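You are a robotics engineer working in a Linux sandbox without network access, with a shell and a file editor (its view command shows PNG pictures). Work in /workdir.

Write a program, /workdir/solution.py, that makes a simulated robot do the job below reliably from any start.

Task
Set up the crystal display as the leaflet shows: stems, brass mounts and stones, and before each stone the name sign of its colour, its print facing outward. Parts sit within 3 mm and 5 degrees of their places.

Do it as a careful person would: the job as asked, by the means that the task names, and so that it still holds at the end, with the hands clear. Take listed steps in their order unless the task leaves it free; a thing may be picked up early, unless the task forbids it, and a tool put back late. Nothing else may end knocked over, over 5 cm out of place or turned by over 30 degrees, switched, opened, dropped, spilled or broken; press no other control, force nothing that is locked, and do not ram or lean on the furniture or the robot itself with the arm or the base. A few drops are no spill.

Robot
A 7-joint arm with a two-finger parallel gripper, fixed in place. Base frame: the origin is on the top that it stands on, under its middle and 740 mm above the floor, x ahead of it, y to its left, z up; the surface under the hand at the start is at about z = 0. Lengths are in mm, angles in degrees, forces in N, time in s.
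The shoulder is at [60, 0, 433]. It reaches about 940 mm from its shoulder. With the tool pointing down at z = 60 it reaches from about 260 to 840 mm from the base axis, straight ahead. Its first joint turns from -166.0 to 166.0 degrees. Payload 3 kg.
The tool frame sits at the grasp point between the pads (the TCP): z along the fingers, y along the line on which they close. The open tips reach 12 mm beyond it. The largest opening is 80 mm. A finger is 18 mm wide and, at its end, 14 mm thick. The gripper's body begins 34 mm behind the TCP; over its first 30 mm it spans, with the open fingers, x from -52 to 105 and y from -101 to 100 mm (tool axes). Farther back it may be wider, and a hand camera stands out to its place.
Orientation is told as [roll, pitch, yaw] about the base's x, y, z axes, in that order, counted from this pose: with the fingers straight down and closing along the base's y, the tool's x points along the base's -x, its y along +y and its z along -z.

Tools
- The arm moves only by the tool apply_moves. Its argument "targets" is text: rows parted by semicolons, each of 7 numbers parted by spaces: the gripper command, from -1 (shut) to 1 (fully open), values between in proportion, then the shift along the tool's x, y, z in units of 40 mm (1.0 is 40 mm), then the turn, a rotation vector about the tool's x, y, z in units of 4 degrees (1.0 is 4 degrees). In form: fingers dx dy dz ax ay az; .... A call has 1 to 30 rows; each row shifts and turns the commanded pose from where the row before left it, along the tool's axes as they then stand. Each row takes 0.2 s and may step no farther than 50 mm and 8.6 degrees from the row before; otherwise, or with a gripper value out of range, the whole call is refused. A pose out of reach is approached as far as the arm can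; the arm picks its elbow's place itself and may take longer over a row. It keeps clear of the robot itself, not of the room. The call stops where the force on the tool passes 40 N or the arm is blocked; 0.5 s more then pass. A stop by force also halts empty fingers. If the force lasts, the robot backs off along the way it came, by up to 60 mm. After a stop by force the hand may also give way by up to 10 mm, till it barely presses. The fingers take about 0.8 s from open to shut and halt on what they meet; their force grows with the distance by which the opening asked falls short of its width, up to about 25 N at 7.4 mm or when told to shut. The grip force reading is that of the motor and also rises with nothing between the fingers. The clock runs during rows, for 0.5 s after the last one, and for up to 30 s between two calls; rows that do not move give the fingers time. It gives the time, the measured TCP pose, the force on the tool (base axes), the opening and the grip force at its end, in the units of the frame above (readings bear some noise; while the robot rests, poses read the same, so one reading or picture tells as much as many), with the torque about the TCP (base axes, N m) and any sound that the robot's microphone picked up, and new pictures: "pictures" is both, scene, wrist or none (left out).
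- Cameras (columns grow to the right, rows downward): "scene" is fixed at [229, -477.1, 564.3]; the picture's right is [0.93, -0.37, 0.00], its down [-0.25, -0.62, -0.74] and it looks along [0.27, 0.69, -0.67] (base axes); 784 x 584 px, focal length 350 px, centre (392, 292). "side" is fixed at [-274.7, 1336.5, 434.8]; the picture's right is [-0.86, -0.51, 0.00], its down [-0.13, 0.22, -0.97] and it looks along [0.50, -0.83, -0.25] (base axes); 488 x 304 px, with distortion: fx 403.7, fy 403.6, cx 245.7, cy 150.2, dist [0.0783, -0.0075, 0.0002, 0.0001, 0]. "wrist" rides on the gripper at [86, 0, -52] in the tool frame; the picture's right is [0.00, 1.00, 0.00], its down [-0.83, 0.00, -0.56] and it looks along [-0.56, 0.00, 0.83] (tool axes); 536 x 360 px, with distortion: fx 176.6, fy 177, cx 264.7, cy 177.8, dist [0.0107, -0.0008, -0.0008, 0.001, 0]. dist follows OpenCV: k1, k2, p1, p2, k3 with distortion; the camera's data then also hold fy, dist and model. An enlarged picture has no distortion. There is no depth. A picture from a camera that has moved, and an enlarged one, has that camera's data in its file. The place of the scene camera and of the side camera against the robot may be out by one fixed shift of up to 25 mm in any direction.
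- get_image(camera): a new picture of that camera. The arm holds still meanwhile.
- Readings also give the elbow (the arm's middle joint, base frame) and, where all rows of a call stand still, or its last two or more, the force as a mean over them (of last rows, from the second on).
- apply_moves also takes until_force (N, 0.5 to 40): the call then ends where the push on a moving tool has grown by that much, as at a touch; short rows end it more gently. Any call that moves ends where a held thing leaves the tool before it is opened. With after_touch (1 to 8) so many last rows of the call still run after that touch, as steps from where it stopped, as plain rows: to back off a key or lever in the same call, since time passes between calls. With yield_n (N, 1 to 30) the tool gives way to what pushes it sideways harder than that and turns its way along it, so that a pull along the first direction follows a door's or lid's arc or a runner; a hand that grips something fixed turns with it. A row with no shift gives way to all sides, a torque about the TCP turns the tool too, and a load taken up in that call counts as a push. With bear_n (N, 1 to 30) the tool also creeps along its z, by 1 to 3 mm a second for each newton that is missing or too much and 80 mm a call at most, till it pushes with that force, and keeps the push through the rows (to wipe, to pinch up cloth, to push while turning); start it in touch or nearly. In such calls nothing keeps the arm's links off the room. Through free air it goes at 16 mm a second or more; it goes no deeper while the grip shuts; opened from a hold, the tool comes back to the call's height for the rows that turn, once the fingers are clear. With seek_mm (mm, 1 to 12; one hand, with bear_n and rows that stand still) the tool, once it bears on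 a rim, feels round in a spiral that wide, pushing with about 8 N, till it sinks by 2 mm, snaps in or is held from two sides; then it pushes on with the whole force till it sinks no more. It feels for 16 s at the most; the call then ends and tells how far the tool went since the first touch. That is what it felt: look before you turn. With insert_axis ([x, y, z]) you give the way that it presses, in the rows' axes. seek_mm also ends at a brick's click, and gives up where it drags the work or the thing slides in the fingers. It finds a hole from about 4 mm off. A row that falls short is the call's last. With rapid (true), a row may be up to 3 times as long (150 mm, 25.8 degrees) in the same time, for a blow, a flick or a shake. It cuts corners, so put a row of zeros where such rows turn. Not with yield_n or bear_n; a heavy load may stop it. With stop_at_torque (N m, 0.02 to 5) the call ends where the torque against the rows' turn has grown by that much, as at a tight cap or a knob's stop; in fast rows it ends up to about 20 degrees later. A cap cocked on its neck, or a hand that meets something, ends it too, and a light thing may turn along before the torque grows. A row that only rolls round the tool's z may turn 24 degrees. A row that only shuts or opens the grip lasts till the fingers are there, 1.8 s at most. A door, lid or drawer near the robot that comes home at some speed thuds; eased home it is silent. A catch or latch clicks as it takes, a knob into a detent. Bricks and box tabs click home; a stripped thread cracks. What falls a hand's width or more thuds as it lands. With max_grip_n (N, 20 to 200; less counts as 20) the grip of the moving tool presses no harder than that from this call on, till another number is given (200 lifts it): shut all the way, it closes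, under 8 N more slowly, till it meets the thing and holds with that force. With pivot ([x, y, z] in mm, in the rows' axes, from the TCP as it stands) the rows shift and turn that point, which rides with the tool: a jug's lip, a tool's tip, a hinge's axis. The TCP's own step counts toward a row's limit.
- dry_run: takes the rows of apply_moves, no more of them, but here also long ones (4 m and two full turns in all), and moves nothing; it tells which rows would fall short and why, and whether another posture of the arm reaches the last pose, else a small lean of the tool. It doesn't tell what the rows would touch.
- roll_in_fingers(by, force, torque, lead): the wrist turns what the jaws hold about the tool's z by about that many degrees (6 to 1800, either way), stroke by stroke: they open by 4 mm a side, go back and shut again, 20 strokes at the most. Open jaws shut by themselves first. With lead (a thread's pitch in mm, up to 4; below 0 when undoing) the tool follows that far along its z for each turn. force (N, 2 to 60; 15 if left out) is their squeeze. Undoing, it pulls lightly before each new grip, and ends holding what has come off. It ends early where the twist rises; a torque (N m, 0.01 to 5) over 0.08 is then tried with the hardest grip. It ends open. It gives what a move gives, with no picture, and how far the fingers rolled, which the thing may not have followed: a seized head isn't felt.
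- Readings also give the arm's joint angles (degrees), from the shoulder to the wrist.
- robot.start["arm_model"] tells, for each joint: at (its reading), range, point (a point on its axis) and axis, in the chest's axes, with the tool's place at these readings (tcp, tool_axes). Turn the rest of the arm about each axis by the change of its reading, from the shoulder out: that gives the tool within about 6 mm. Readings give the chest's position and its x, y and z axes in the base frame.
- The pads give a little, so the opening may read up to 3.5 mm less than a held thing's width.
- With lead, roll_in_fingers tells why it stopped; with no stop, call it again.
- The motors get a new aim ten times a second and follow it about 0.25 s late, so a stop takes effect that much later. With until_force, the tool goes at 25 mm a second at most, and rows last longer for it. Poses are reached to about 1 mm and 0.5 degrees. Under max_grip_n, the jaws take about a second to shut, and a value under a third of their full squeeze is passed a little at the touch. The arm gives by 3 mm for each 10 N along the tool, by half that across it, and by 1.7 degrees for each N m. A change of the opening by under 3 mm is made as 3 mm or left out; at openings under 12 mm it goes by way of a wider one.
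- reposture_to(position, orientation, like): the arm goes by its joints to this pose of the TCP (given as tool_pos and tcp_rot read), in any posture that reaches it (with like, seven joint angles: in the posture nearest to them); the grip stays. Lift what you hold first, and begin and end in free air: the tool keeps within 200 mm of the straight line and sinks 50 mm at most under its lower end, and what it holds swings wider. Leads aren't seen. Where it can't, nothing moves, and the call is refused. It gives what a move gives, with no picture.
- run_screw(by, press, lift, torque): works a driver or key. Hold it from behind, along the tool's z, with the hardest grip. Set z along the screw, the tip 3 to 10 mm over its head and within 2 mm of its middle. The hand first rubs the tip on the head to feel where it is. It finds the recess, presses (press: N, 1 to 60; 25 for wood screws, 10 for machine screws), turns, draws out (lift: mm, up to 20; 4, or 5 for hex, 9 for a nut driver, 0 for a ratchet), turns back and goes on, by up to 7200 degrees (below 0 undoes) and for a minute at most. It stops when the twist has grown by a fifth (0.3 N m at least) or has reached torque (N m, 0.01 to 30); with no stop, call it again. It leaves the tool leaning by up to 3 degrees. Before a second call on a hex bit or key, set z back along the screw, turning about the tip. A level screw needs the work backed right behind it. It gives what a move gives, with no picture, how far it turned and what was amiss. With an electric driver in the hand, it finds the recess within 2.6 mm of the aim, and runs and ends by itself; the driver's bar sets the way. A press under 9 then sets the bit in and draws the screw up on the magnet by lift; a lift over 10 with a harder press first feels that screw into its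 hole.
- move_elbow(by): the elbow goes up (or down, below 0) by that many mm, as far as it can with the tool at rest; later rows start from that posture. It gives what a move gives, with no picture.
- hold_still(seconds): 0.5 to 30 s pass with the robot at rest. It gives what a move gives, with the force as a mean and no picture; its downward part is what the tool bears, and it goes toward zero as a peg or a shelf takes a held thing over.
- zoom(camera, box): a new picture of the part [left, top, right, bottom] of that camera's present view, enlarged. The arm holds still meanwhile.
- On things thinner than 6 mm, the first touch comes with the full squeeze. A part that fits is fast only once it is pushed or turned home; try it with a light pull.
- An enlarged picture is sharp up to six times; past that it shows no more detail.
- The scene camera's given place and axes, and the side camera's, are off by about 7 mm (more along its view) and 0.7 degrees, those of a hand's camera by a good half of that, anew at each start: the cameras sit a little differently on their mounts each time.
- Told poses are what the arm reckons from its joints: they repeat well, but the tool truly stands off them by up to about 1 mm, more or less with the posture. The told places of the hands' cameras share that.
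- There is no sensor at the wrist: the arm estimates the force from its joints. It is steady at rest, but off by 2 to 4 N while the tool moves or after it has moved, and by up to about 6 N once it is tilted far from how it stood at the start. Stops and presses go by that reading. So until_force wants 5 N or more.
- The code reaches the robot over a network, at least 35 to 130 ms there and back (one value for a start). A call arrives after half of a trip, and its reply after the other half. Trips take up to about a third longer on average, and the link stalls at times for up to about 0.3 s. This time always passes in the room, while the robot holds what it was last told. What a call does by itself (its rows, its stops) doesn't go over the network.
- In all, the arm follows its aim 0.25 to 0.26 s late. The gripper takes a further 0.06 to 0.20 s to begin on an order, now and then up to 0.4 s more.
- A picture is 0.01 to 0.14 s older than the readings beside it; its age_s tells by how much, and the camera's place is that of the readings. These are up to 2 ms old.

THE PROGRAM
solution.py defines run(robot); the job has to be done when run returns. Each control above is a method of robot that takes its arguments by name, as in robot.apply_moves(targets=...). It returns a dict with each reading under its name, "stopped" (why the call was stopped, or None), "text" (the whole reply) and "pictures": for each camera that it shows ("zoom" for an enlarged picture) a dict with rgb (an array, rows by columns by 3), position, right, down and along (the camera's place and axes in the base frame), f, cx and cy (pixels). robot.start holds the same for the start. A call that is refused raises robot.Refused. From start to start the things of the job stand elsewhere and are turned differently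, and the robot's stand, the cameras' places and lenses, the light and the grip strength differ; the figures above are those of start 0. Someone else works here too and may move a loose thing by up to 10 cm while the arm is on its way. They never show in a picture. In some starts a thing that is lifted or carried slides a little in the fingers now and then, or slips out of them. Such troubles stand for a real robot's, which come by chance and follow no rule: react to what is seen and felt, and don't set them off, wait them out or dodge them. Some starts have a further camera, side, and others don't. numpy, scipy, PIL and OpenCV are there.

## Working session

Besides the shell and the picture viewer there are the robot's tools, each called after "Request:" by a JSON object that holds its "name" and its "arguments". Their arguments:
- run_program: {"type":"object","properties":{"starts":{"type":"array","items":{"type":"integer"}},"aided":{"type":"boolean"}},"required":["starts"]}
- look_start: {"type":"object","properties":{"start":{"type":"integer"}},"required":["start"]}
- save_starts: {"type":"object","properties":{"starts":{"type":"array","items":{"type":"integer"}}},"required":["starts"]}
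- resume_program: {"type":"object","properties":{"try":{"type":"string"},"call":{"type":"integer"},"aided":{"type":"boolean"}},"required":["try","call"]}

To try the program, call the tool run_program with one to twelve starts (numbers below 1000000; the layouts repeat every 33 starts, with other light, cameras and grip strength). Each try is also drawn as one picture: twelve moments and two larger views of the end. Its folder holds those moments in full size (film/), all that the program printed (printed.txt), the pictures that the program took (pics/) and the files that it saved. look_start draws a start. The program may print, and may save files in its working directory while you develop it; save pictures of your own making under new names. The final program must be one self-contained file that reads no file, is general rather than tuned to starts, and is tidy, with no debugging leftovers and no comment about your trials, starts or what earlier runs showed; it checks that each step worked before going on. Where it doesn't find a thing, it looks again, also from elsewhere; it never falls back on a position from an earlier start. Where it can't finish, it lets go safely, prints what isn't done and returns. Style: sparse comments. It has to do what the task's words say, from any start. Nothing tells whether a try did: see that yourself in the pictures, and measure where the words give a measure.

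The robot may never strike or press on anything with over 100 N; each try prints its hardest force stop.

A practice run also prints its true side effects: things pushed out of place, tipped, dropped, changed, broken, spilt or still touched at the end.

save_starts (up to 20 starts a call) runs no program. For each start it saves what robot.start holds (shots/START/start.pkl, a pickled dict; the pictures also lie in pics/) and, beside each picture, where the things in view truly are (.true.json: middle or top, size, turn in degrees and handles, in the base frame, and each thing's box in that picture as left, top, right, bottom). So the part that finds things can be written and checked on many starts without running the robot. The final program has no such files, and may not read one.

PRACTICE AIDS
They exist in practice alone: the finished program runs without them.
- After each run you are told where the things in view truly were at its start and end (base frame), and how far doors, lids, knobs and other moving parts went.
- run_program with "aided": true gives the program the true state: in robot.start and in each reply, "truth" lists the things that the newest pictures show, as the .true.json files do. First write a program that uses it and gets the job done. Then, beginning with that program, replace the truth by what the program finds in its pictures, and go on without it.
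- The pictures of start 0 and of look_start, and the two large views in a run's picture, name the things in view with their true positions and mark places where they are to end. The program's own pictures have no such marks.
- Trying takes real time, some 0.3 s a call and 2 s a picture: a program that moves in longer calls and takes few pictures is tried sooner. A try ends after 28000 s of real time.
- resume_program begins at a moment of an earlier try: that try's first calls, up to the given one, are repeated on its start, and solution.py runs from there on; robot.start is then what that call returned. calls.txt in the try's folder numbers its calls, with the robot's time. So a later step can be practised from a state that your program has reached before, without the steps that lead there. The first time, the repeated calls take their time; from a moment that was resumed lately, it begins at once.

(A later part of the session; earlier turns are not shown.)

Request:
{"name": "run_program", "arguments": {"starts": [57,60,61,63,65,232,236,238,240,245,247,249]}}

```text
start 57: the program ran to its end; ended at 1560 s after 978 calls; force stops 1, the hardest at 40 N; side effects: none; picture: runs/051_start57/film.png
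truly, at the start (base frame, mm): short brass stem middle [663.0, 95.0, 42.0], turned -135.0 degrees; brass mount middle [783.0, 57.0, 13.0], turned -139.0 degrees; purple amethyst stone middle [183.0, -316.0, 33.0], turned -174.0 degrees; purple name sign middle [244.0, -205.0, 28.0], turned -138.0 degrees; medium brass stem middle [734.0, 166.0, 57.0], turned -135.0 degrees; brass mount middle [442.0, 277.0, 13.0], turned -105.0 degrees; pink rose quartz stone middle [436.0, -114.0, 22.0], turned -156.0 degrees; pink name sign middle [298.0, -265.0, 28.0], turned -138.0 degrees; long brass stem middle [769.0, 201.0, 72.0], turned -135.0 degrees; brass mount middle [626.0, 297.0, 13.0], turned 94.0 degrees; green malachite stone middle [391.0, -178.0, 29.0], turned -17.0 degrees; green name sign middle [191.0, -146.0, 28.0], turned -138.0 degrees; medium brass stem middle [628.0, 60.0, 57.0], turned -135.0 degrees; brass mount middle [763.0, -13.0, 13.0], turned 152.0 degrees; blue lapis stone middle [442.0, -443.0, 35.0], turned -149.0 degrees; blue name sign middle [271.0, -235.0, 28.0], turned -138.0 degrees
truly, at the end (base frame, mm): short brass stem middle [314.0, -108.0, 44.0], turned -45.0 degrees; brass mount middle [358.0, -64.0, 105.0], turned 104.0 degrees; purple amethyst stone middle [490.0, 68.0, 114.0], turned -75.0 degrees; purple name sign middle [452.0, 104.0, 40.0], turned -135.0 degrees; medium brass stem middle [446.0, 24.0, 59.0], turned 45.0 degrees; brass mount middle [315.0, -108.0, 74.0], turned 164.0 degrees; pink rose quartz stone middle [446.0, 25.0, 133.0], turned -142.0 degrees; pink name sign middle [409.0, 61.0, 40.0], turned -135.0 degrees; long brass stem middle [402.0, -20.0, 74.0], turned -60.0 degrees; brass mount middle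 [402.0, -20.0, 134.0], turned -68.0 degrees; green malachite stone middle [402.0, -21.0, 170.0], turned -31.0 degrees; green name sign middle [365.0, 17.0, 40.0], turned -135.0 degrees; medium brass stem middle [358.0, -64.0, 59.0], turned 150.0 degrees; brass mount middle [445.0, 25.0, 104.0], turned 62.0 degrees; blue lapis stone middle [357.0, -63.0, 147.0], turned -45.0 degrees; blue name sign middle [321.0, -27.0, 40.0], turned -135.0 degrees
Trouble: the mount is not where it was

start 60: the program ran to its end; ended at 1296 s after 835 calls; force stops 0; side effects: none; picture: runs/051_start60/film.png
truly, at the start (base frame, mm): short brass stem middle [406.0, 584.0, 42.0], turned -99.0 degrees; brass mount middle [158.0, 314.0, 13.0], turned 148.0 degrees; purple amethyst stone middle [299.0, -165.0, 33.0], turned -23.0 degrees; purple name sign middle [243.0, 50.0, 28.0], turned -90.0 degrees; medium brass stem middle [422.0, 683.0, 57.0], turned -99.0 degrees; brass mount middle [386.0, 448.0, 13.0], turned -167.0 degrees; pink rose quartz stone middle [165.0, 204.0, 22.0], turned -72.0 degrees; pink name sign middle [323.0, 50.0, 28.0], turned -90.0 degrees; long brass stem middle [430.0, 732.0, 72.0], turned -99.0 degrees; brass mount middle [243.0, 645.0, 13.0], turned 91.0 degrees; green malachite stone middle [373.0, -77.0, 29.0], turned 159.0 degrees; green name sign middle [163.0, 50.0, 28.0], turned -90.0 degrees; medium brass stem middle [398.0, 535.0, 57.0], turned -99.0 degrees; brass mount middle [408.0, 297.0, 13.0], turned -46.0 degrees; blue lapis stone middle [373.0, -158.0, 35.0], turned 129.0 degrees; blue name sign middle [283.0, 50.0, 28.0], turned -90.0 degrees
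truly, at the end (base frame, mm): short brass stem middle [298.0, 147.0, 44.0], turned -15.0 degrees; brass mount middle [298.0, 332.0, 104.0], turned 163.0 degrees; purple amethyst stone middle [298.0, 394.0, 114.0], turned 150.0 degrees; purple name sign middle [246.0, 394.0, 40.0], turned -90.0 degrees; medium brass stem middle [298.0, 332.0, 59.0], turned -120.0 degrees; brass mount middle [298.0, 394.0, 74.0], turned 176.0 degrees; pink rose quartz stone middle [298.0, 333.0, 133.0], turned -67.0 degrees; pink name sign middle [246.0, 332.0, 40.0], turned -90.0 degrees; long brass stem middle [298.0, 270.0, 74.0], turned 60.0 degrees; brass mount middle [298.0, 271.0, 134.0], turned 61.0 degrees; green malachite stone middle [298.0, 271.0, 170.0], turned -141.0 degrees; green name sign middle [246.0, 270.0, 40.0], turned -90.0 degrees; medium brass stem middle [298.0, 208.0, 59.0], turned -90.0 degrees; brass mount middle [298.0, 146.0, 75.0], turned -47.0 degrees; blue lapis stone middle [298.0, 208.0, 147.0], turned -180.0 degrees; blue name sign middle [246.0, 208.0, 40.0], turned -90.0 degrees

start 61: the program ran to its end; ended at 1275 s after 823 calls; force stops 0; side effects: none; picture: runs/051_start61/film.png
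truly, at the start (base frame, mm): short brass stem middle [676.0, 166.0, 42.0], turned -135.0 degrees; brass mount middle [595.0, 60.0, 13.0], turned 85.0 degrees; purple amethyst stone middle [302.0, -279.0, 33.0], turned -1.0 degrees; purple name sign middle [216.0, -144.0, 28.0], turned -157.0 degrees; medium brass stem middle [746.0, 237.0, 57.0], turned -135.0 degrees; brass mount middle [617.0, 308.0, 13.0], turned -149.0 degrees; pink rose quartz stone middle [-28.0, -151.0, 22.0], turned -42.0 degrees; pink name sign middle [248.0, -218.0, 28.0], turned -157.0 degrees; long brass stem middle [781.0, 273.0, 72.0], turned -135.0 degrees; brass mount middle [623.0, 441.0, 13.0], turned -36.0 degrees; green malachite stone middle [185.0, -294.0, 29.0], turned -125.0 degrees; green name sign middle [184.0, -71.0, 28.0], turned -157.0 degrees; medium brass stem middle [641.0, 131.0, 57.0], turned -135.0 degrees; brass mount middle [549.0, 271.0, 13.0], turned 43.0 degrees; blue lapis stone middle [430.0, -108.0, 35.0], turned -154.0 degrees; blue name sign middle [232.0, -181.0, 28.0], turned -157.0 degrees
truly, at the end (base frame, mm): short brass stem middle [313.0, -37.0, 44.0], turned 30.0 degrees; brass mount middle [490.0, 139.0, 74.0], turned 83.0 degrees; purple amethyst stone middle [489.0, 139.0, 114.0], turned 45.0 degrees; purple name sign middle [453.0, 175.0, 40.0], turned -135.0 degrees; medium brass stem middle [445.0, 94.0, 59.0], turned -150.0 degrees; brass mount middle [445.0, 94.0, 104.0], turned -164.0 degrees; pink rose quartz stone middle [445.0, 95.0, 133.0], turned 137.0 degrees; pink name sign middle [409.0, 131.0, 40.0], turned -135.0 degrees; long brass stem middle [402.0, 51.0, 74.0], turned 60.0 degrees; brass mount middle [357.0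, 7.0, 105.0], turned 116.0 degrees; green malachite stone middle [401.0, 50.0, 170.0], turned -34.0 degrees; green name sign middle [365.0, 87.0, 40.0], turned -135.0 degrees; medium brass stem middle [358.0, 7.0, 59.0], turned 45.0 degrees; brass mount middle [313.0, -37.0, 75.0], turned -25.0 degrees; blue lapis stone middle [358.0, 8.0, 147.0], turned -135.0 degrees; blue name sign middle [321.0, 43.0, 40.0], turned -135.0 degrees
Trouble: a rack or the base was not found

start 63: the program ran to its end; ended at 1288 s after 813 calls; force stops 0; side effects: none; picture: runs/051_start63/film.png
truly, at the start (base frame, mm): short brass stem middle [361.0, 232.0, 42.0], turned -89.0 degrees; brass mount middle [238.0, 193.0, 13.0], turned -74.0 degrees; purple amethyst stone middle [357.0, -475.0, 33.0], turned 50.0 degrees; purple name sign middle [311.0, -315.0, 28.0], turned -80.0 degrees; medium brass stem middle [360.0, 332.0, 57.0], turned -89.0 degrees; brass mount middle [567.0, 324.0, 13.0], turned -110.0 degrees; pink rose quartz stone middle [89.0, -283.0, 22.0], turned 71.0 degrees; pink name sign middle [390.0, -301.0, 28.0], turned -80.0 degrees; long brass stem middle [359.0, 382.0, 72.0], turned -89.0 degrees; brass mount middle [218.0, 316.0, 13.0], turned 42.0 degrees; green malachite stone middle [407.0, -114.0, 29.0], turned -170.0 degrees; green name sign middle [232.0, -329.0, 28.0], turned -80.0 degrees; medium brass stem middle [362.0, 182.0, 57.0], turned -89.0 degrees; brass mount middle [437.0, 347.0, 13.0], turned -2.0 degrees; blue lapis stone middle [121.0, -381.0, 35.0], turned -41.0 degrees; blue name sign middle [350.0, -308.0, 28.0], turned -80.0 degrees
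truly, at the end (base frame, mm): short brass stem middle [298.0, -154.0, 44.0], turned -120.0 degrees; brass mount middle [298.0, 94.0, 74.0], turned -88.0 degrees; purple amethyst stone middle [298.0, 94.0, 114.0], turned 150.0 degrees; purple name sign middle [246.0, 94.0, 40.0], turned -90.0 degrees; medium brass stem middle [298.0, 32.0, 59.0], turned -74.0 degrees; brass mount middle [298.0, -92.0, 105.0], turned 84.0 degrees; pink rose quartz stone middle [298.0, 32.0, 133.0], turned -139.0 degrees; pink name sign middle [246.0, 32.0, 40.0], turned -90.0 degrees; long brass stem middle [298.0, -30.0, 74.0], turned -150.0 degrees; brass mount middle [298.0, -154.0, 74.0], turned -36.0 degrees; green malachite stone middle [298.0, -31.0, 170.0], turned -140.0 degrees; green name sign middle [246.0, -30.0, 40.0], turned -90.0 degrees; medium brass stem middle [298.0, -92.0, 59.0], turned -164.0 degrees; brass mount middle [298.0, 32.0, 104.0], turned -17.0 degrees; blue lapis stone middle [297.0, -93.0, 147.0], turned 0.0 degrees; blue name sign middle [246.0, -92.0, 40.0], turned -90.0 degrees

start 65: the program ran to its end; ended at 1202 s after 774 calls; force stops 0; side effects: none; picture: runs/051_start65/film.png
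truly, at the start (base frame, mm): short brass stem middle [415.0, 526.0, 42.0], turned -90.0 degrees; brass mount middle [419.0, 405.0, 13.0], turned -7.0 degrees; purple amethyst stone middle [415.0, 161.0, 33.0], turned -69.0 degrees; purple name sign middle [268.0, 33.0, 28.0], turned -104.0 degrees; medium brass stem middle [414.0, 626.0, 57.0], turned -90.0 degrees; brass mount middle [521.0, 571.0, 13.0], turned -73.0 degrees; pink rose quartz stone middle [266.0, -94.0, 22.0], turned -101.0 degrees; pink name sign middle [346.0, 14.0, 28.0], turned -104.0 degrees; long brass stem middle [414.0, 676.0, 72.0], turned -90.0 degrees; brass mount middle [335.0, 678.0, 13.0], turned 12.0 degrees; green malachite stone middle [394.0, 306.0, 29.0], turned -153.0 degrees; green name sign middle [190.0, 52.0, 28.0], turned -104.0 degrees; medium brass stem middle [415.0, 476.0, 57.0], turned -90.0 degrees; brass mount middle [277.0, 759.0, 13.0], turned 55.0 degrees; blue lapis stone middle [482.0, -63.0, 35.0], turned 161.0 degrees; blue name sign middle [307.0, 24.0, 28.0], turned -104.0 degrees
truly, at the end (base frame, mm): short brass stem middle [298.0, 146.0, 44.0], turned 0.0 degrees; brass mount middle [298.0, 394.0, 74.0], turned 9.0 degrees; purple amethyst stone middle [299.0, 393.0, 114.0], turned -90.0 degrees; purple name sign middle [246.0, 394.0, 40.0], turned -90.0 degrees; medium brass stem middle [298.0, 332.0, 59.0], turned -105.0 degrees; brass mount middle [298.0, 146.0, 74.0], turned -178.0 degrees; pink rose quartz stone middle [299.0, 333.0, 133.0], turned -40.0 degrees; pink name sign middle [246.0, 332.0, 40.0], turned -90.0 degrees; long brass stem middle [298.0, 270.0, 74.0], turned -105.0 degrees; brass mount middle [298.0, 270.0, 134.0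], turned 159.0 degrees; green malachite stone middle [297.0, 269.0, 170.0], turned -91.0 degrees; green name sign middle [246.0, 270.0, 40.0], turned -90.0 degrees; medium brass stem middle [298.0, 208.0, 59.0], turned 15.0 degrees; brass mount middle [298.0, 208.0, 105.0], turned -155.0 degrees; blue lapis stone middle [298.0, 208.0, 147.0], turned 180.0 degrees; blue name sign middle [246.0, 208.0, 40.0], turned -90.0 degrees
Trouble: the green sign stayed behind
Trouble: the mount is not where it was
Trouble: the blue stone is not where it was

start 232: the program ran to its end; ended at 1239 s after 747 calls; force stops 1, the hardest at 40 N; side effects: none; picture: runs/051_start232/film.png
truly, at the start (base frame, mm): short brass stem middle [390.0, 338.0, 42.0], turned -92.0 degrees; brass mount middle [427.0, 205.0, 13.0], turned 81.0 degrees; purple amethyst stone middle [305.0, -324.0, 33.0], turned -155.0 degrees; purple name sign middle [337.0, -152.0, 28.0], turned -95.0 degrees; medium brass stem middle [394.0, 438.0, 57.0], turned -92.0 degrees; brass mount middle [150.0, 281.0, 13.0], turned -98.0 degrees; pink rose quartz stone middle [423.0, -284.0, 22.0], turned 6.0 degrees; pink name sign middle [417.0, -158.0, 28.0], turned -95.0 degrees; long brass stem middle [396.0, 488.0, 72.0], turned -92.0 degrees; brass mount middle [561.0, 493.0, 13.0], turned -93.0 degrees; green malachite stone middle [144.0, -254.0, 29.0], turned 168.0 degrees; green name sign middle [258.0, -146.0, 28.0], turned -95.0 degrees; medium brass stem middle [389.0, 288.0, 57.0], turned -92.0 degrees; brass mount middle [394.0, 144.0, 13.0], turned 86.0 degrees; blue lapis stone middle [198.0, -378.0, 35.0], turned 132.0 degrees; blue name sign middle [377.0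, -155.0, 28.0], turned -95.0 degrees
truly, at the end (base frame, mm): short brass stem middle [298.0, -54.0, 44.0], turned -89.0 degrees; brass mount middle [298.0, -53.0, 75.0], turned 50.0 degrees; purple amethyst stone middle [297.0, 194.0, 114.0], turned -90.0 degrees; purple name sign middle [246.0, 194.0, 40.0], turned -90.0 degrees; medium brass stem middle [298.0, 132.0, 59.0], turned -61.0 degrees; brass mount middle [298.0, 132.0, 104.0], turned -142.0 degrees; pink rose quartz stone middle [299.0, 133.0, 133.0], turned 113.0 degrees; pink name sign middle [246.0, 132.0, 40.0], turned -90.0 degrees; long brass stem middle [298.0, 70.0, 74.0], turned -60.0 degrees; brass mount middle [298.0, 70.0, 134.0], turned 178.0 degrees; green malachite stone middle [299.0, 70.0, 170.0], turned -100.0 degrees; green name sign middle [246.0, 70.0, 40.0], turned -90.0 degrees; medium brass stem middle [298.0, 8.0, 59.0], turned -165.0 degrees; brass mount middle [298.0, 194.0, 74.0], turned 101.0 degrees; blue lapis stone middle [299.0, 8.0, 147.0], turned 180.0 degrees; blue name sign middle [246.0, 8.0, 40.0], turned -90.0 degrees
Trouble: the yellow stone is not where it was

start 236: the program ran to its end; ended at 1169 s after 766 calls; force stops 0; side effects: none; picture: runs/051_start236/film.png
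truly, at the start (base frame, mm): short brass stem middle [427.0, 10.0, 42.0], turned -90.0 degrees; brass mount middle [610.0, 16.0, 13.0], turned -46.0 degrees; purple amethyst stone middle [120.0, -446.0, 33.0], turned 83.0 degrees; purple name sign middle [319.0, -514.0, 28.0], turned -113.0 degrees; medium brass stem middle [427.0, 110.0, 57.0], turned -90.0 degrees; brass mount middle [341.0, 203.0, 13.0], turned 115.0 degrees; pink rose quartz stone middle [261.0, -671.0, 22.0], turned 103.0 degrees; pink name sign middle [393.0, -545.0, 28.0], turned -113.0 degrees; long brass stem middle [427.0, 160.0, 72.0], turned -90.0 degrees; brass mount middle [546.0, 0.0, 13.0], turned 2.0 degrees; green malachite stone middle [517.0, -596.0, 29.0], turned 138.0 degrees; green name sign middle [246.0, -483.0, 28.0], turned -113.0 degrees; medium brass stem middle [427.0, -40.0, 57.0], turned -90.0 degrees; brass mount middle [167.0, -123.0, 13.0], turned 110.0 degrees; blue lapis stone middle [399.0, -677.0, 35.0], turned -157.0 degrees; blue name sign middle [356.0, -530.0, 28.0], turned -113.0 degrees
truly, at the end (base frame, mm): short brass stem middle [298.0, -354.0, 44.0], turned -180.0 degrees; brass mount middle [298.0, -168.0, 104.0], turned 105.0 degrees; purple amethyst stone middle [299.0, -106.0, 114.0], turned 30.0 degrees; purple name sign middle [246.0, -106.0, 40.0], turned -90.0 degrees; medium brass stem middle [298.0, -168.0, 59.0], turned -165.0 degrees; brass mount middle [298.0, -292.0, 105.0], turned 41.0 degrees; pink rose quartz stone middle [299.0, -169.0, 133.0], turned -61.0 degrees; pink name sign middle [246.0, -168.0, 40.0], turned -90.0 degrees; long brass stem middle [298.0, -230.0, 74.0], turned -165.0 degrees; brass mount middle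 [298.0, -106.0, 74.0], turned -44.0 degrees; green malachite stone middle [298.0, -230.0, 170.0], turned 152.0 degrees; green name sign middle [246.0, -230.0, 40.0], turned -90.0 degrees; medium brass stem middle [298.0, -292.0, 59.0], turned -120.0 degrees; brass mount middle [298.0, -354.0, 75.0], turned 112.0 degrees; blue lapis stone middle [297.0, -293.0, 147.0], turned -180.0 degrees; blue name sign middle [246.0, -292.0, 40.0], turned -90.0 degrees

start 238: the program ran to its end; ended at 1185 s after 774 calls; force stops 0; side effects: none; picture: runs/051_start238/film.png
truly, at the start (base frame, mm): short brass stem middle [752.0, 175.0, 42.0], turned -136.0 degrees; brass mount middle [457.0, 280.0, 13.0], turned -157.0 degrees; purple amethyst stone middle [175.0, -283.0, 33.0], turned 51.0 degrees; purple name sign middle [331.0, -119.0, 28.0], turned -136.0 degrees; medium brass stem middle [824.0, 245.0, 57.0], turned -136.0 degrees; brass mount middle [437.0, 207.0, 13.0], turned -120.0 degrees; pink rose quartz stone middle [285.0, 77.0, 22.0], turned 99.0 degrees; pink name sign middle [387.0, -177.0, 28.0], turned -136.0 degrees; long brass stem middle [860.0, 280.0, 72.0], turned -136.0 degrees; brass mount middle [635.0, 371.0, 13.0], turned 95.0 degrees; green malachite stone middle [530.0, -36.0, 29.0], turned -6.0 degrees; green name sign middle [276.0, -61.0, 28.0], turned -136.0 degrees; medium brass stem middle [716.0, 140.0, 57.0], turned -136.0 degrees; brass mount middle [813.0, -1.0, 13.0], turned -72.0 degrees; blue lapis stone middle [210.0, -176.0, 35.0], turned -59.0 degrees; blue name sign middle [359.0, -148.0, 28.0], turned -136.0 degrees
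truly, at the end (base frame, mm): short brass stem middle [384.0, -37.0, 44.0], turned 45.0 degrees; brass mount middle [517.0, 95.0, 104.0], turned 143.0 degrees; purple amethyst stone middle [561.0, 138.0, 114.0], turned 165.0 degrees; purple name sign middle [523.0, 176.0, 40.0], turned -135.0 degrees; medium brass stem middle [517.0, 95.0, 59.0], turned -137.0 degrees; brass mount middle [384.0, -37.0, 74.0], turned -179.0 degrees; pink rose quartz stone middle [517.0, 95.0, 133.0], turned 99.0 degrees; pink name sign middle [479.0, 131.0, 40.0], turned -135.0 degrees; long brass stem middle [472.0, 51.0, 74.0], turned 60.0 degrees; brass mount middle [472.0, 51.0, 134.0], turned 65.0 degrees; green malachite stone middle [472.0, 52.0, 170.0], turned -5.0 degrees; green name sign middle [435.0, 87.0, 40.0], turned -135.0 degrees; medium brass stem middle [428.0, 7.0, 59.0], turned -165.0 degrees; brass mount middle [428.0, 7.0, 105.0], turned 3.0 degrees; blue lapis stone middle [429.0, 7.0, 147.0], turned -45.0 degrees; blue name sign middle [392.0, 44.0, 40.0], turned -135.0 degrees

start 240: the program ran to its end; ended at 1283 s after 836 calls; force stops 0; side effects: none; picture: runs/051_start240/film.png
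truly, at the start (base frame, mm): short brass stem middle [348.0, 81.0, 42.0], turned -85.0 degrees; brass mount middle [206.0, 49.0, 13.0], turned 158.0 degrees; purple amethyst stone middle [129.0, -535.0, 33.0], turned 153.0 degrees; purple name sign middle [264.0, -406.0, 28.0], turned -94.0 degrees; medium brass stem middle [340.0, 180.0, 57.0], turned -85.0 degrees; brass mount middle [373.0, 299.0, 13.0], turned -160.0 degrees; pink rose quartz stone middle [276.0, -597.0, 22.0], turned -168.0 degrees; pink name sign middle [344.0, -411.0, 28.0], turned -94.0 degrees; long brass stem middle [336.0, 230.0, 72.0], turned -85.0 degrees; brass mount middle [177.0, 167.0, 13.0], turned -100.0 degrees; green malachite stone middle [179.0, -622.0, 29.0], turned -141.0 degrees; green name sign middle [184.0, -401.0, 28.0], turned -94.0 degrees; medium brass stem middle [352.0, 31.0, 57.0], turned -85.0 degrees; brass mount middle [556.0, 221.0, 13.0], turned 157.0 degrees; blue lapis stone middle [70.0, -324.0, 35.0], turned 14.0 degrees; blue name sign middle [304.0, -409.0, 28.0], turned -94.0 degrees
truly, at the end (base frame, mm): short brass stem middle [248.0, -304.0, 44.0], turned -150.0 degrees; brass mount middle [248.0, -56.0, 74.0], turned 129.0 degrees; purple amethyst stone middle [249.0, -55.0, 114.0], turned -30.0 degrees; purple name sign middle [196.0, -56.0, 40.0], turned -90.0 degrees; medium brass stem middle [248.0, -118.0, 59.0], turned -105.0 degrees; brass mount middle [248.0, -118.0, 104.0], turned -175.0 degrees; pink rose quartz stone middle [248.0, -118.0, 133.0], turned 87.0 degrees; pink name sign middle [196.0, -118.0, 40.0], turned -90.0 degrees; long brass stem middle [248.0, -180.0, 74.0], turned -165.0 degrees; brass mount middle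 [248.0, -304.0, 75.0], turned 155.0 degrees; green malachite stone middle [249.0, -181.0, 170.0], turned 68.0 degrees; green name sign middle [196.0, -180.0, 40.0], turned -90.0 degrees; medium brass stem middle [248.0, -242.0, 59.0], turned -150.0 degrees; brass mount middle [248.0, -242.0, 105.0], turned -84.0 degrees; blue lapis stone middle [249.0, -243.0, 147.0], turned 90.0 degrees; blue name sign middle [196.0, -242.0, 40.0], turned -90.0 degrees

start 245: the program ran to its end; ended at 1087 s after 724 calls; force stops 0; side effects: none; picture: runs/051_start245/film.png
truly, at the start (base frame, mm): short brass stem middle [695.0, 106.0, 42.0], turned -138.0 degrees; brass mount middle [558.0, 5.0, 13.0], turned -1.0 degrees; purple amethyst stone middle [114.0, -460.0, 33.0], turned 118.0 degrees; purple name sign middle [186.0, -182.0, 28.0], turned -163.0 degrees; medium brass stem middle [770.0, 172.0, 57.0], turned -138.0 degrees; brass mount middle [422.0, 284.0, 13.0], turned -127.0 degrees; pink rose quartz stone middle [344.0, -372.0, 22.0], turned 20.0 degrees; pink name sign middle [209.0, -258.0, 28.0], turned -163.0 degrees; long brass stem middle [807.0, 205.0, 72.0], turned -138.0 degrees; brass mount middle [617.0, 167.0, 13.0], turned -62.0 degrees; green malachite stone middle [309.0, -297.0, 29.0], turned 14.0 degrees; green name sign middle [163.0, -105.0, 28.0], turned -163.0 degrees; medium brass stem middle [657.0, 73.0, 57.0], turned -138.0 degrees; brass mount middle [463.0, -109.0, 13.0], turned 113.0 degrees; blue lapis stone middle [383.0, -490.0, 35.0], turned 87.0 degrees; blue name sign middle [198.0, -220.0, 28.0], turned -163.0 degrees
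truly, at the end (base frame, mm): short brass stem middle [314.0, -108.0, 44.0], turned -45.0 degrees; brass mount middle [489.0, 68.0, 74.0], turned 13.0 degrees; purple amethyst stone middle [488.0, 68.0, 114.0], turned -135.0 degrees; purple name sign middle [452.0, 104.0, 40.0], turned -135.0 degrees; medium brass stem middle [445.0, 24.0, 59.0], turned -135.0 degrees; brass mount middle [358.0, -63.0, 105.0], turned -159.0 degrees; pink rose quartz stone middle [445.0, 24.0, 133.0], turned 80.0 degrees; pink name sign middle [409.0, 61.0, 40.0], turned -135.0 degrees; long brass stem middle [401.0, -20.0, 74.0], turned -90.0 degrees; brass mount middle [445.0, 24.0, 104.0], turned -32.0 degrees; green malachite stone middle [402.0, -21.0, 170.0], turned 72.0 degrees; green name sign middle [365.0, 17.0, 40.0], turned -135.0 degrees; medium brass stem middle [358.0, -63.0, 59.0], turned 165.0 degrees; brass mount middle [314.0, -108.0, 74.0], turned 68.0 degrees; blue lapis stone middle [359.0, -64.0, 147.0], turned -45.0 degrees; blue name sign middle [321.0, -27.0, 40.0], turned -135.0 degrees

start 247: the program ran to its end; ended at 1492 s after 955 calls; force stops 1, the hardest at 40 N; side effects: none; picture: runs/051_start247/film.png
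truly, at the start (base frame, mm): short brass stem middle [691.0, 152.0, 42.0], turned -132.0 degrees; brass mount middle [456.0, -37.0, 13.0], turned 4.0 degrees; purple amethyst stone middle [226.0, -345.0, 33.0], turned 57.0 degrees; purple name sign middle [244.0, -109.0, 28.0], turned -137.0 degrees; medium brass stem middle [758.0, 226.0, 57.0], turned -132.0 degrees; brass mount middle [529.0, 60.0, 13.0], turned -102.0 degrees; pink rose quartz stone middle [-33.0, -248.0, 22.0], turned 12.0 degrees; pink name sign middle [299.0, -167.0, 28.0], turned -137.0 degrees; long brass stem middle [791.0, 263.0, 72.0], turned -132.0 degrees; brass mount middle [667.0, 245.0, 13.0], turned 144.0 degrees; green malachite stone middle [112.0, -185.0, 29.0], turned -15.0 degrees; green name sign middle [189.0, -51.0, 28.0], turned -137.0 degrees; medium brass stem middle [657.0, 115.0, 57.0], turned -132.0 degrees; brass mount middle [783.0, 87.0, 13.0], turned -85.0 degrees; blue lapis stone middle [336.0, -361.0, 35.0], turned -147.0 degrees; blue name sign middle [271.0, -138.0, 28.0], turned -137.0 degrees
truly, at the end (base frame, mm): short brass stem middle [314.0, -37.0, 44.0], turned 45.0 degrees; brass mount middle [314.0, -36.0, 75.0], turned 34.0 degrees; purple amethyst stone middle [488.0, 138.0, 114.0], turned -135.0 degrees; purple name sign middle [452.0, 175.0, 40.0], turned -135.0 degrees; medium brass stem middle [446.0, 95.0, 59.0], turned -150.0 degrees; brass mount middle [446.0, 95.0, 104.0], turned -66.0 degrees; pink rose quartz stone middle [447.0, 95.0, 133.0], turned 145.0 degrees; pink name sign middle [409.0, 132.0, 40.0], turned -135.0 degrees; long brass stem middle [401.0, 51.0, 74.0], turned 60.0 degrees; brass mount middle [358.0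, 7.0, 105.0], turned 11.0 degrees; green malachite stone middle [402.0, 51.0, 170.0], turned 29.0 degrees; green name sign middle [365.0, 87.0, 40.0], turned -135.0 degrees; medium brass stem middle [358.0, 7.0, 59.0], turned 60.0 degrees; brass mount middle [401.0, 51.0, 134.0], turned -72.0 degrees; blue lapis stone middle [358.0, 6.0, 147.0], turned -45.0 degrees; blue name sign middle [321.0, 43.0, 40.0], turned -135.0 degrees
Trouble: the mount is not where it was
Trouble: the green stone is not where it was

start 249: the program ran to its end; ended at 1371 s after 839 calls; force stops 0; side effects: none; picture: runs/051_start249/film.png
truly, at the start (base frame, mm): short brass stem middle [310.0, 35.0, 42.0], turned -90.0 degrees; brass mount middle [24.0, -214.0, 13.0], turned -2.0 degrees; purple amethyst stone middle [241.0, -572.0, 33.0], turned -87.0 degrees; purple name sign middle [207.0, -460.0, 28.0], turned -93.0 degrees; medium brass stem middle [310.0, 135.0, 57.0], turned -90.0 degrees; brass mount middle [323.0, -98.0, 13.0], turned -114.0 degrees; pink rose quartz stone middle [240.0, -758.0, 22.0], turned -26.0 degrees; pink name sign middle [287.0, -465.0, 28.0], turned -93.0 degrees; long brass stem middle [310.0, 185.0, 72.0], turned -90.0 degrees; brass mount middle [235.0, 235.0, 13.0], turned 88.0 degrees; green malachite stone middle [364.0, -582.0, 29.0], turned -170.0 degrees; green name sign middle [127.0, -456.0, 28.0], turned -93.0 degrees; medium brass stem middle [310.0, -15.0, 57.0], turned -90.0 degrees; brass mount middle [411.0, 205.0, 13.0], turned 113.0 degrees; blue lapis stone middle [220.0, -639.0, 35.0], turned -106.0 degrees; blue name sign middle [247.0, -462.0, 28.0], turned -93.0 degrees
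truly, at the end (base frame, mm): short brass stem middle [226.0, -364.0, 44.0], turned -148.0 degrees; brass mount middle [226.0, -365.0, 75.0], turned 60.0 degrees; purple amethyst stone middle [220.0, -117.0, 114.0], turned -89.0 degrees; purple name sign middle [168.0, -118.0, 40.0], turned -88.0 degrees; medium brass stem middle [222.0, -179.0, 59.0], turned -103.0 degrees; brass mount middle [220.0, -116.0, 74.0], turned -129.0 degrees; pink rose quartz stone middle [221.0, -178.0, 133.0], turned 139.0 degrees; pink name sign middle [169.0, -180.0, 40.0], turned -88.0 degrees; long brass stem middle [223.0, -240.0, 74.0], turned 166.0 degrees; brass mount middle [225.0, -303.0, 105.0], turned 20.0 degrees; green malachite stone middle [223.0, -239.0, 170.0], turned -78.0 degrees; green name sign middle [171.0, -242.0, 40.0], turned -89.0 degrees; medium brass stem middle [225.0, -303.0, 59.0], turned -148.0 degrees; brass mount middle [223.0, -240.0, 134.0], turned 24.0 degrees; blue lapis stone middle [225.0, -302.0, 147.0], turned -89.0 degrees; blue name sign middle [173.0, -304.0, 40.0], turned -89.0 degrees
Trouble: the mount is not where it was
```

```bash
cd /workdir && cmp solution.py dev/clean_051.py && cat src/*.py | cmp - solution.py && wc solution.py && tail -5 dev/ends.txt && cat dev/final.py && ls
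```

```text
  2991  17844 141548 solution.py
050_start28 -135 453 175 408 131 365 87 321 44 | 313 -37 445 94 401 51 358 7 | 489 138 446 94 402 50 358 6
050_start29 -45 249 99 292 55 336 11 381 -33 | 461 -39 330 92 373 48 417 4 | 286 135 331 91 374 49 418 5
050_start30 -90 246 94 246 32 246 -30 246 -92 | 298 -154 298 32 298 -30 298 -92 | 298 94 298 32 297 -29 299 -93
050_start31 -45 319 28 364 -16 407 -59 451 -103 | 532 -110 400 21 445 -23 487 -66 | 357 65 399 21 445 -23 487 -66
050_start32 -90 246 394 246 332 246 270 246 208 | 298 146 298 332 298 270 298 208 | 298 395 298 333 297 271 297 209
# final.py RUN : offsets from the pasted truth (dev/ends.txt) and picture fits incl. yellow parts; montage -> /tmp/a.png
import sys,json,glob,re; sys.path.insert(0,'/workdir/dev')
from lib import *
from PIL import Image
np.set_printoptions(suppress=True,precision=1,linewidth=200)
tiles=[]
for line in open('/workdir/dev/ends.txt'):
    name,yaw,rest=line.split(None,2)
    if not name.startswith(sys.argv[1]): continue
    signs,stems,stones=[np.array(re.findall(r'-?\d+',s),float).reshape(-1,2) for s in rest.split('|')]
    def res(p):
        T=upright(p[0],p[1],0,p[2]);a=apply(T,np.c_[np.full(4,SLOT_X),PLACES[:4],np.zeros(4)])[:,:2]-signs
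        h=apply(T,np.c_[np.full(5,HOLE_X),PLACES,np.zeros(5)])[:,:2]
        return np.r_[a.ravel(),np.ravel([min(h-s,key=np.linalg.norm) for s in stems])]
    p=optimize.least_squares(res,[*(signs[2]+34*turn(Z,float(yaw)+90)[:2,0]),float(yaw)+90]).x;B=upright(p[0],p[1],0,p[2])
    off=np.linalg.norm(apply(B,np.c_[np.full(4,HOLE_X),PLACES[:4],np.zeros(4)])[:,:2]-stones,axis=1)
    d='/workdir/runs/'+name;calls=[l.split() for l in open(d+'/calls.txt') if l[0].isdigit()]
    kinds=''.join({'zoom':'z','get_image':'g','reposture_to':'r'}.get(c[3],'m') for c in calls)
    m=list(re.finditer(r'(r+z){6,}',kinds))[-1];files=sorted(glob.glob(d+'/pics/*.json'),key=lambda f:int(f.split('/')[-1].split('_')[0]))
    after=len(re.findall('[zg]',kinds[m.end():]));n=m.group().count('z');use=files[len(files)-after-n:len(files)-after]
    base=Thing(BASE,B);parts=[];places=places_of([('purple',60),('pink',90),('green',120),('blue',90),('yellow',60)])
    for q in places: q.part=Thing(q.kind.shape,q.seat,q.kind,q.colour,q.below.part if q.below else base);parts.append(q.part)
    views=[]
    for f in use:
        pic=json.load(open(f));pic['rgb']=np.array(Image.open(f[:-4]+'png').convert('RGB'))
        C=pose(pic['position'],np.stack([pic[k] for k in('right','down','along')],1));v=View(pic,C@inv(CAMERA),60).mount(np.eye(4))
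        bl=STAND+[b for t in parts for b in t.blocks];T=B
        for sp in((8,8,6,1,1,1),(2,2,2,1,1,1)): g=fit(BASE,T,[v],FREE,sp,bl);T=g.T
        v.carry(B@inv(T))
        if g.score>0.5: views.append(v)
    out=[]
    for t in parts:
        if t.kind.name in('sign','stone'):
            vs=[v for v in views if v.inside(v.project(t.points)).all()]
            g=fit(t.shape,t.home,vs,FREE[:5],(.6,2,1,4,8) if t.kind is SIGN else (2,2,2,4,6),STAND+[b for u in parts+[base] if u is not t for b in u.blocks],(.3,1,.5,3,5) if t.kind is SIGN else None)
            t.T=g.T;out.append((t.kind.name,t.colour,np.linalg.norm(t.offset),lean_of(g.T),g.score));t.local=t.seat
    S=[o for o in out if o[0]=='sign'];y=[o for o in out if o[1]=='yellow']
    print(name,'truth: signs/stems <=%.1f stones'%np.linalg.norm(res(p).reshape(-1,2),axis=1).max(),off,'| pics(%d, +%d later): sign lean'%(len(views),after),np.array([o[3] for o in S]),'yellow',' '.join('%s %.1fmm %.1fdeg s%.2f'%(o[0],*o[2:]) for o in y))
    ys=parts[2];front=sorted(views,key=lambda v:-(unit(ys.middle-v.eye)@B[:3,0])-2*v.inside(v.project(ys.points)).all())[0]
    tiles.append(cv2.putText(cv2.resize(np.uint8(front.rgb),(480,322)),name[4:],(5,20),0,.7,(255,255,0),2))
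while len(tiles)%3: tiles.append(0*tiles[0])
Image.fromarray(np.vstack([np.hstack(tiles[k:k+3]) for k in range(0,len(tiles),3)])).save('/tmp/a.png')
dev
mk.sh
pics
runs
shots
solution.py
src
start0
```

```bash
cd /workdir && cat >> dev/ends.txt <<'EOF'
051_start57 -135 452 104 409 61 365 17 321 -27 | 314 -108 446 24 402 -20 358 -64 | 490 68 446 25 402 -21 357 -63
051_start60 -90 246 394 246 332 246 270 246 208 | 298 147 298 332 298 270 298 208 | 298 394 298 333 298 271 298 208
051_start61 -135 453 175 409 131 365 87 321 43 | 313 -37 445 94 402 51 358 7 | 489 139 445 95 401 50 358 8
051_start63 -90 246 94 246 32 246 -30 246 -92 | 298 -154 298 32 298 -30 298 -92 | 298 94 298 32 298 -31 297 -93
051_start65 -90 246 394 246 332 246 270 246 208 | 298 146 298 332 298 270 298 208 | 299 393 299 333 297 269 298 208
051_start232 -90 246 194 246 132 246 70 246 8 | 298 -54 298 132 298 70 298 8 | 297 194 299 133 299 70 299 8
051_start236 -90 246 -106 246 -168 246 -230 246 -292 | 298 -354 298 -168 298 -230 298 -292 | 299 -106 299 -169 298 -230 297 -293
051_start238 -135 523 176 479 131 435 87 392 44 | 384 -37 517 95 472 51 428 7 | 561 138 517 95 472 52 429 7
051_start240 -90 196 -56 196 -118 196 -180 196 -242 | 248 -304 248 -118 248 -180 248 -242 | 249 -55 248 -118 249 -181 249 -243
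051_start245 -135 452 104 409 61 365 17 321 -27 | 314 -108 445 24 401 -20 358 -63 | 488 68 445 24 402 -21 359 -64
051_start247 -135 452 175 409 132 365 87 321 43 | 314 -37 446 95 401 51 358 7 | 488 138 447 95 402 51 358 6
051_start249 -88 168 -118 169 -180 171 -242 173 -304 | 226 -364 222 -179 223 -240 225 -303 | 220 -117 221 -178 223 -239 225 -302
EOF
cd dev && time python final.py 051
```

```text
051_start57 truth: signs/stems <=0.8 stones [0.7 1.2 1.  1.3] | pics(6, +2 later): sign lean [0.2 0.4 1.7 0.3 0.3] yellow sign 0.4mm 1.7deg s0.76 stone 0.3mm 0.2deg s0.69
051_start60 truth: signs/stems <=0.9 stones [0.2 0.9 0.9 0.1] | pics(6, +4 later): sign lean [0.1 0.3 0.3 0.7 0.1] yellow sign 0.5mm 0.3deg s0.70 stone 0.3mm 0.7deg s0.66
051_start61 truth: signs/stems <=0.7 stones [1.2 1.  0.7 1.3] | pics(6, +0 later): sign lean [0.5 1.  0.3 1.9 1.1] yellow sign 0.2mm 0.3deg s0.63 stone 0.6mm 0.3deg s0.72
051_start63 truth: signs/stems <=0.0 stones [0.  0.  1.  1.4] | pics(7, +0 later): sign lean [1.1 0.7 0.1 0.7 0.8] yellow sign 0.2mm 0.1deg s0.73 stone 0.7mm 0.3deg s0.64
051_start65 truth: signs/stems <=0.0 stones [1.4 1.4 1.4 0. ] | pics(6, +4 later): sign lean [0.3 0.7 0.4 0.2 0.3] yellow sign 0.2mm 0.4deg s0.68 stone 1.7mm 0.4deg s0.72
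051_start232 truth: signs/stems <=0.0 stones [1.  1.4 1.  1. ] | pics(6, +4 later): sign lean [0.8 0.2 0.4 0.6 0.9] yellow sign 0.2mm 0.4deg s0.83 stone 0.6mm 0.3deg s0.80
051_start236 truth: signs/stems <=0.0 stones [1.  1.4 0.  1.4] | pics(6, +0 later): sign lean [1.4 0.7 1.7 1.2 0.5] yellow sign 0.5mm 1.7deg s0.70 stone 1.2mm 1.1deg s0.62
051_start238 truth: signs/stems <=1.1 stones [1.3 1.1 1.1 0.7] | pics(6, +0 later): sign lean [0.7 0.3 1.  0.7 0.9] yellow sign 0.4mm 1.0deg s0.55 stone 1.0mm 0.8deg s0.64
051_start240 truth: signs/stems <=0.0 stones [1.4 0.  1.4 1.4] | pics(6, +0 later): sign lean [0.8 0.7 0.3 0.4 0.5] yellow sign 0.1mm 0.3deg s0.64 stone 0.6mm 0.6deg s0.74
051_start245 truth: signs/stems <=0.8 stones [1.2 0.3 1.2 1.3] | pics(6, +4 later): sign lean [0.5 0.4 0.8 0.2 0.8] yellow sign 0.7mm 0.8deg s0.76 stone 1.3mm 0.4deg s0.78
051_start247 truth: signs/stems <=0.7 stones [1.3 1.6 0.4 0.8] | pics(6, +4 later): sign lean [0.8 0.2 0.6 0.3 0.3] yellow sign 0.3mm 0.6deg s0.75 stone 1.0mm 0.4deg s0.71
051_start249 truth: signs/stems <=0.6 stones [0.4 0.8 1.6 0.6] | pics(6, +12 later): sign lean [0.8 0.3 1.7 0.5 0.5] yellow sign 0.9mm 1.7deg s0.68 stone 1.1mm 0.3deg s0.70
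real	0m17.981s
user	0m33.718s
sys	0m0.308s
```

```bash
cd /workdir && for s in 57 60 61 63 65 232 236 238 240 245 247 249; do echo "== $s"; cat runs/051_start$s/printed.txt; python - <<EOF
import re
calls=[l.split() for l in open('/workdir/runs/051_start$s/calls.txt') if l[0].isdigit()]
k=''.join({'zoom':'z','get_image':'g','reposture_to':'r'}.get(c[3],'m') for c in calls)
print(len(k), calls[-1][:3])
for m in re.finditer(r'r+g(r+z){2,}',k):
    print('  search at',m.start(),k[max(0,m.start()-25):m.start()],'|',k[m.start():m.end()+10])
EOF
done
```

```text
== 57
Trouble: the mount is not where it was
978 ['978', '1560.4', 's']
  search at 13 rrgrgrgrgrgrg | rgrrrzrrzrrzrrzrrrgrrzrrz
  search at 28 rgrgrgrgrgrgrrrzrrzrrzrrz | rrrgrrzrrzrrrzrrrzrrzrzzrrzrzzmrr
  search at 702 rrrmmmmmmmrrrrzmzmmmmmmmz | rrrrgrrrrzrrzrrrrrzmrrrrrgzmz
  search at 876 rzmzmmmmmmmmmmmzmrrrrgzmz | rgrzrrzrzmrrgzmzmmm
== 60
834 ['834', '1296.4', 's']
  search at 13 rrgrgrgrgrgrg | rgrrrrzrrzrzrrzrrgrrrzrrz
  search at 28 rgrgrgrgrgrgrrrrzrrzrzrrz | rrgrrrzrrzrrrzrzrzrrrzrrrzzrrzrrzrzr
== 61
Trouble: a rack or the base was not found
823 ['823', '1275.2', 's']
  search at 13 rrgrgrgrgrgrg | rgrrrzrrzrrzrrzrgrrzrrzrr
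  search at 28 rgrgrgrgrgrgrrrzrrzrrzrrz | rgrrzrrzrrrzrrzzrrzrzrzrz
== 63
813 ['813', '1287.6', 's']
  search at 13 rrgrgrgrgrgrg | rgrrzrzrrzrrzrrzrzrrzrrzzrrzzrrzrr
== 65
Trouble: the green sign stayed behind
Trouble: the mount is not where it was
Trouble: the blue stone is not where it was
774 ['774', '1202.2', 's']
  search at 13 rrgrgrgrgrgrg | rgrrrrzrrzrzrzrrgrrrzrrz
  search at 27 grgrgrgrgrgrgrrrrzrrzrzrz | rrgrrrzrrzrrrzrrrrzrrzrrzzrrrrrzrrz
  search at 479 rrrrrzmzmmmmmmmzmrrrrgzmz | rgrzrrzrzmrrgzmzmmm
  search at 670 mmmmmmmmzmrrrgzmzmmmmmmmm | rrrgrzrrzrrrzmrrrgzmzmm
== 232
Trouble: the yellow stone is not where it was
747 ['747', '1239.3', 's']
  search at 13 rrgrgrgrgrgrg | rgrrrzrrzrrzrrzrrzrzrrzzzrzrrzrrz
  search at 595 mrrrzmzmmmmmmmmmmmmzmrrgz | rgrzrrrzrzmrrgzmzmmm
== 236
766 ['766', '1169.0', 's']
  search at 13 rrgrgrgrgrgrg | rgrrrrzrzrzrrrrrzrrrrrgrrrr
  search at 30 rgrgrgrgrgrrrrzrzrzrrrrrz | rrrrrgrrrrzrrzrzrzrrzzrrrzrrrzr
== 238
774 ['774', '1185.3', 's']
  search at 13 rrgrgrgrgrgrg | rgrrzrzrzrrzrgrrrzrrrz
  search at 25 rrgrgrgrgrgrgrgrrzrzrzrrz | rgrrrzrrrzrrrzrrzrzrrzrrzrrrzrrzrrrzzmrrrgzmzm
== 240
834 ['834', '1282.9', 's']
  search at 13 rrgrgrgrgrgrg | rgrrrzrzrrzrrzrrzrrzrrzrrzrrzzrzrrrzrzz
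== 245
724 ['724', '1087.1', 's']
  search at 13 rrgrgrgrgrgrg | rgrrrzrrzrrzrrzrrrgrrrzrr
  search at 28 rgrgrgrgrgrgrrrzrrzrrzrrz | rrrgrrrzrrzrrrzrrrzzzrzrrzrzr
== 247
Trouble: the mount is not where it was
Trouble: the green stone is not where it was
955 ['955', '1491.9', 's']
  search at 13 rrgrgrgrgrgrg | rgrrrzrrzrrzrrzrrgrrzrzrr
  search at 28 rgrgrgrgrgrgrrrzrrzrrzrrz | rrgrrzrzrrrzrrrzzrzzrrrzrz
  search at 467 mmmrrzmzmmmmmmmmmmzmrgzmz | rrgrzrrzrzrrrzrrzrrrzmrgzmzmmmm
  search at 774 mmmmmmmmmzmrrrgzmzmmmmrrm | rrgrzrrzrzmrrrmmrrrg
  search at 790 mzmmmmrrmrrgrzrrzrzmrrrmm | rrrgrzrrzrrrzmrrrmmmmmm
  search at 814 mrrrgrzrrzrrrzmrrrmmmmmmm | rrgrrzrrzrrzmrrrgzmzmm
  search at 848 rrzmrrrgzmzmmmmrrrzmmmmmm | rgrrzrrzrzmrrrrrrgzm
== 249
Trouble: the mount is not where it was
839 ['839', '1371.2', 's']
  search at 13 rrgrgrgrgrgrg | rgrrrrrzrzrzrrrzrrrrrgrrrr
  search at 29 grgrgrgrgrgrrrrrzrzrzrrrz | rrrrrgrrrrzrzrrzzrzrrzzrzr
  search at 555 rzmzmmmmmmmmmmmmmzmrrgzmz | rrgrzrrzrzmrrgzmzmmm
```

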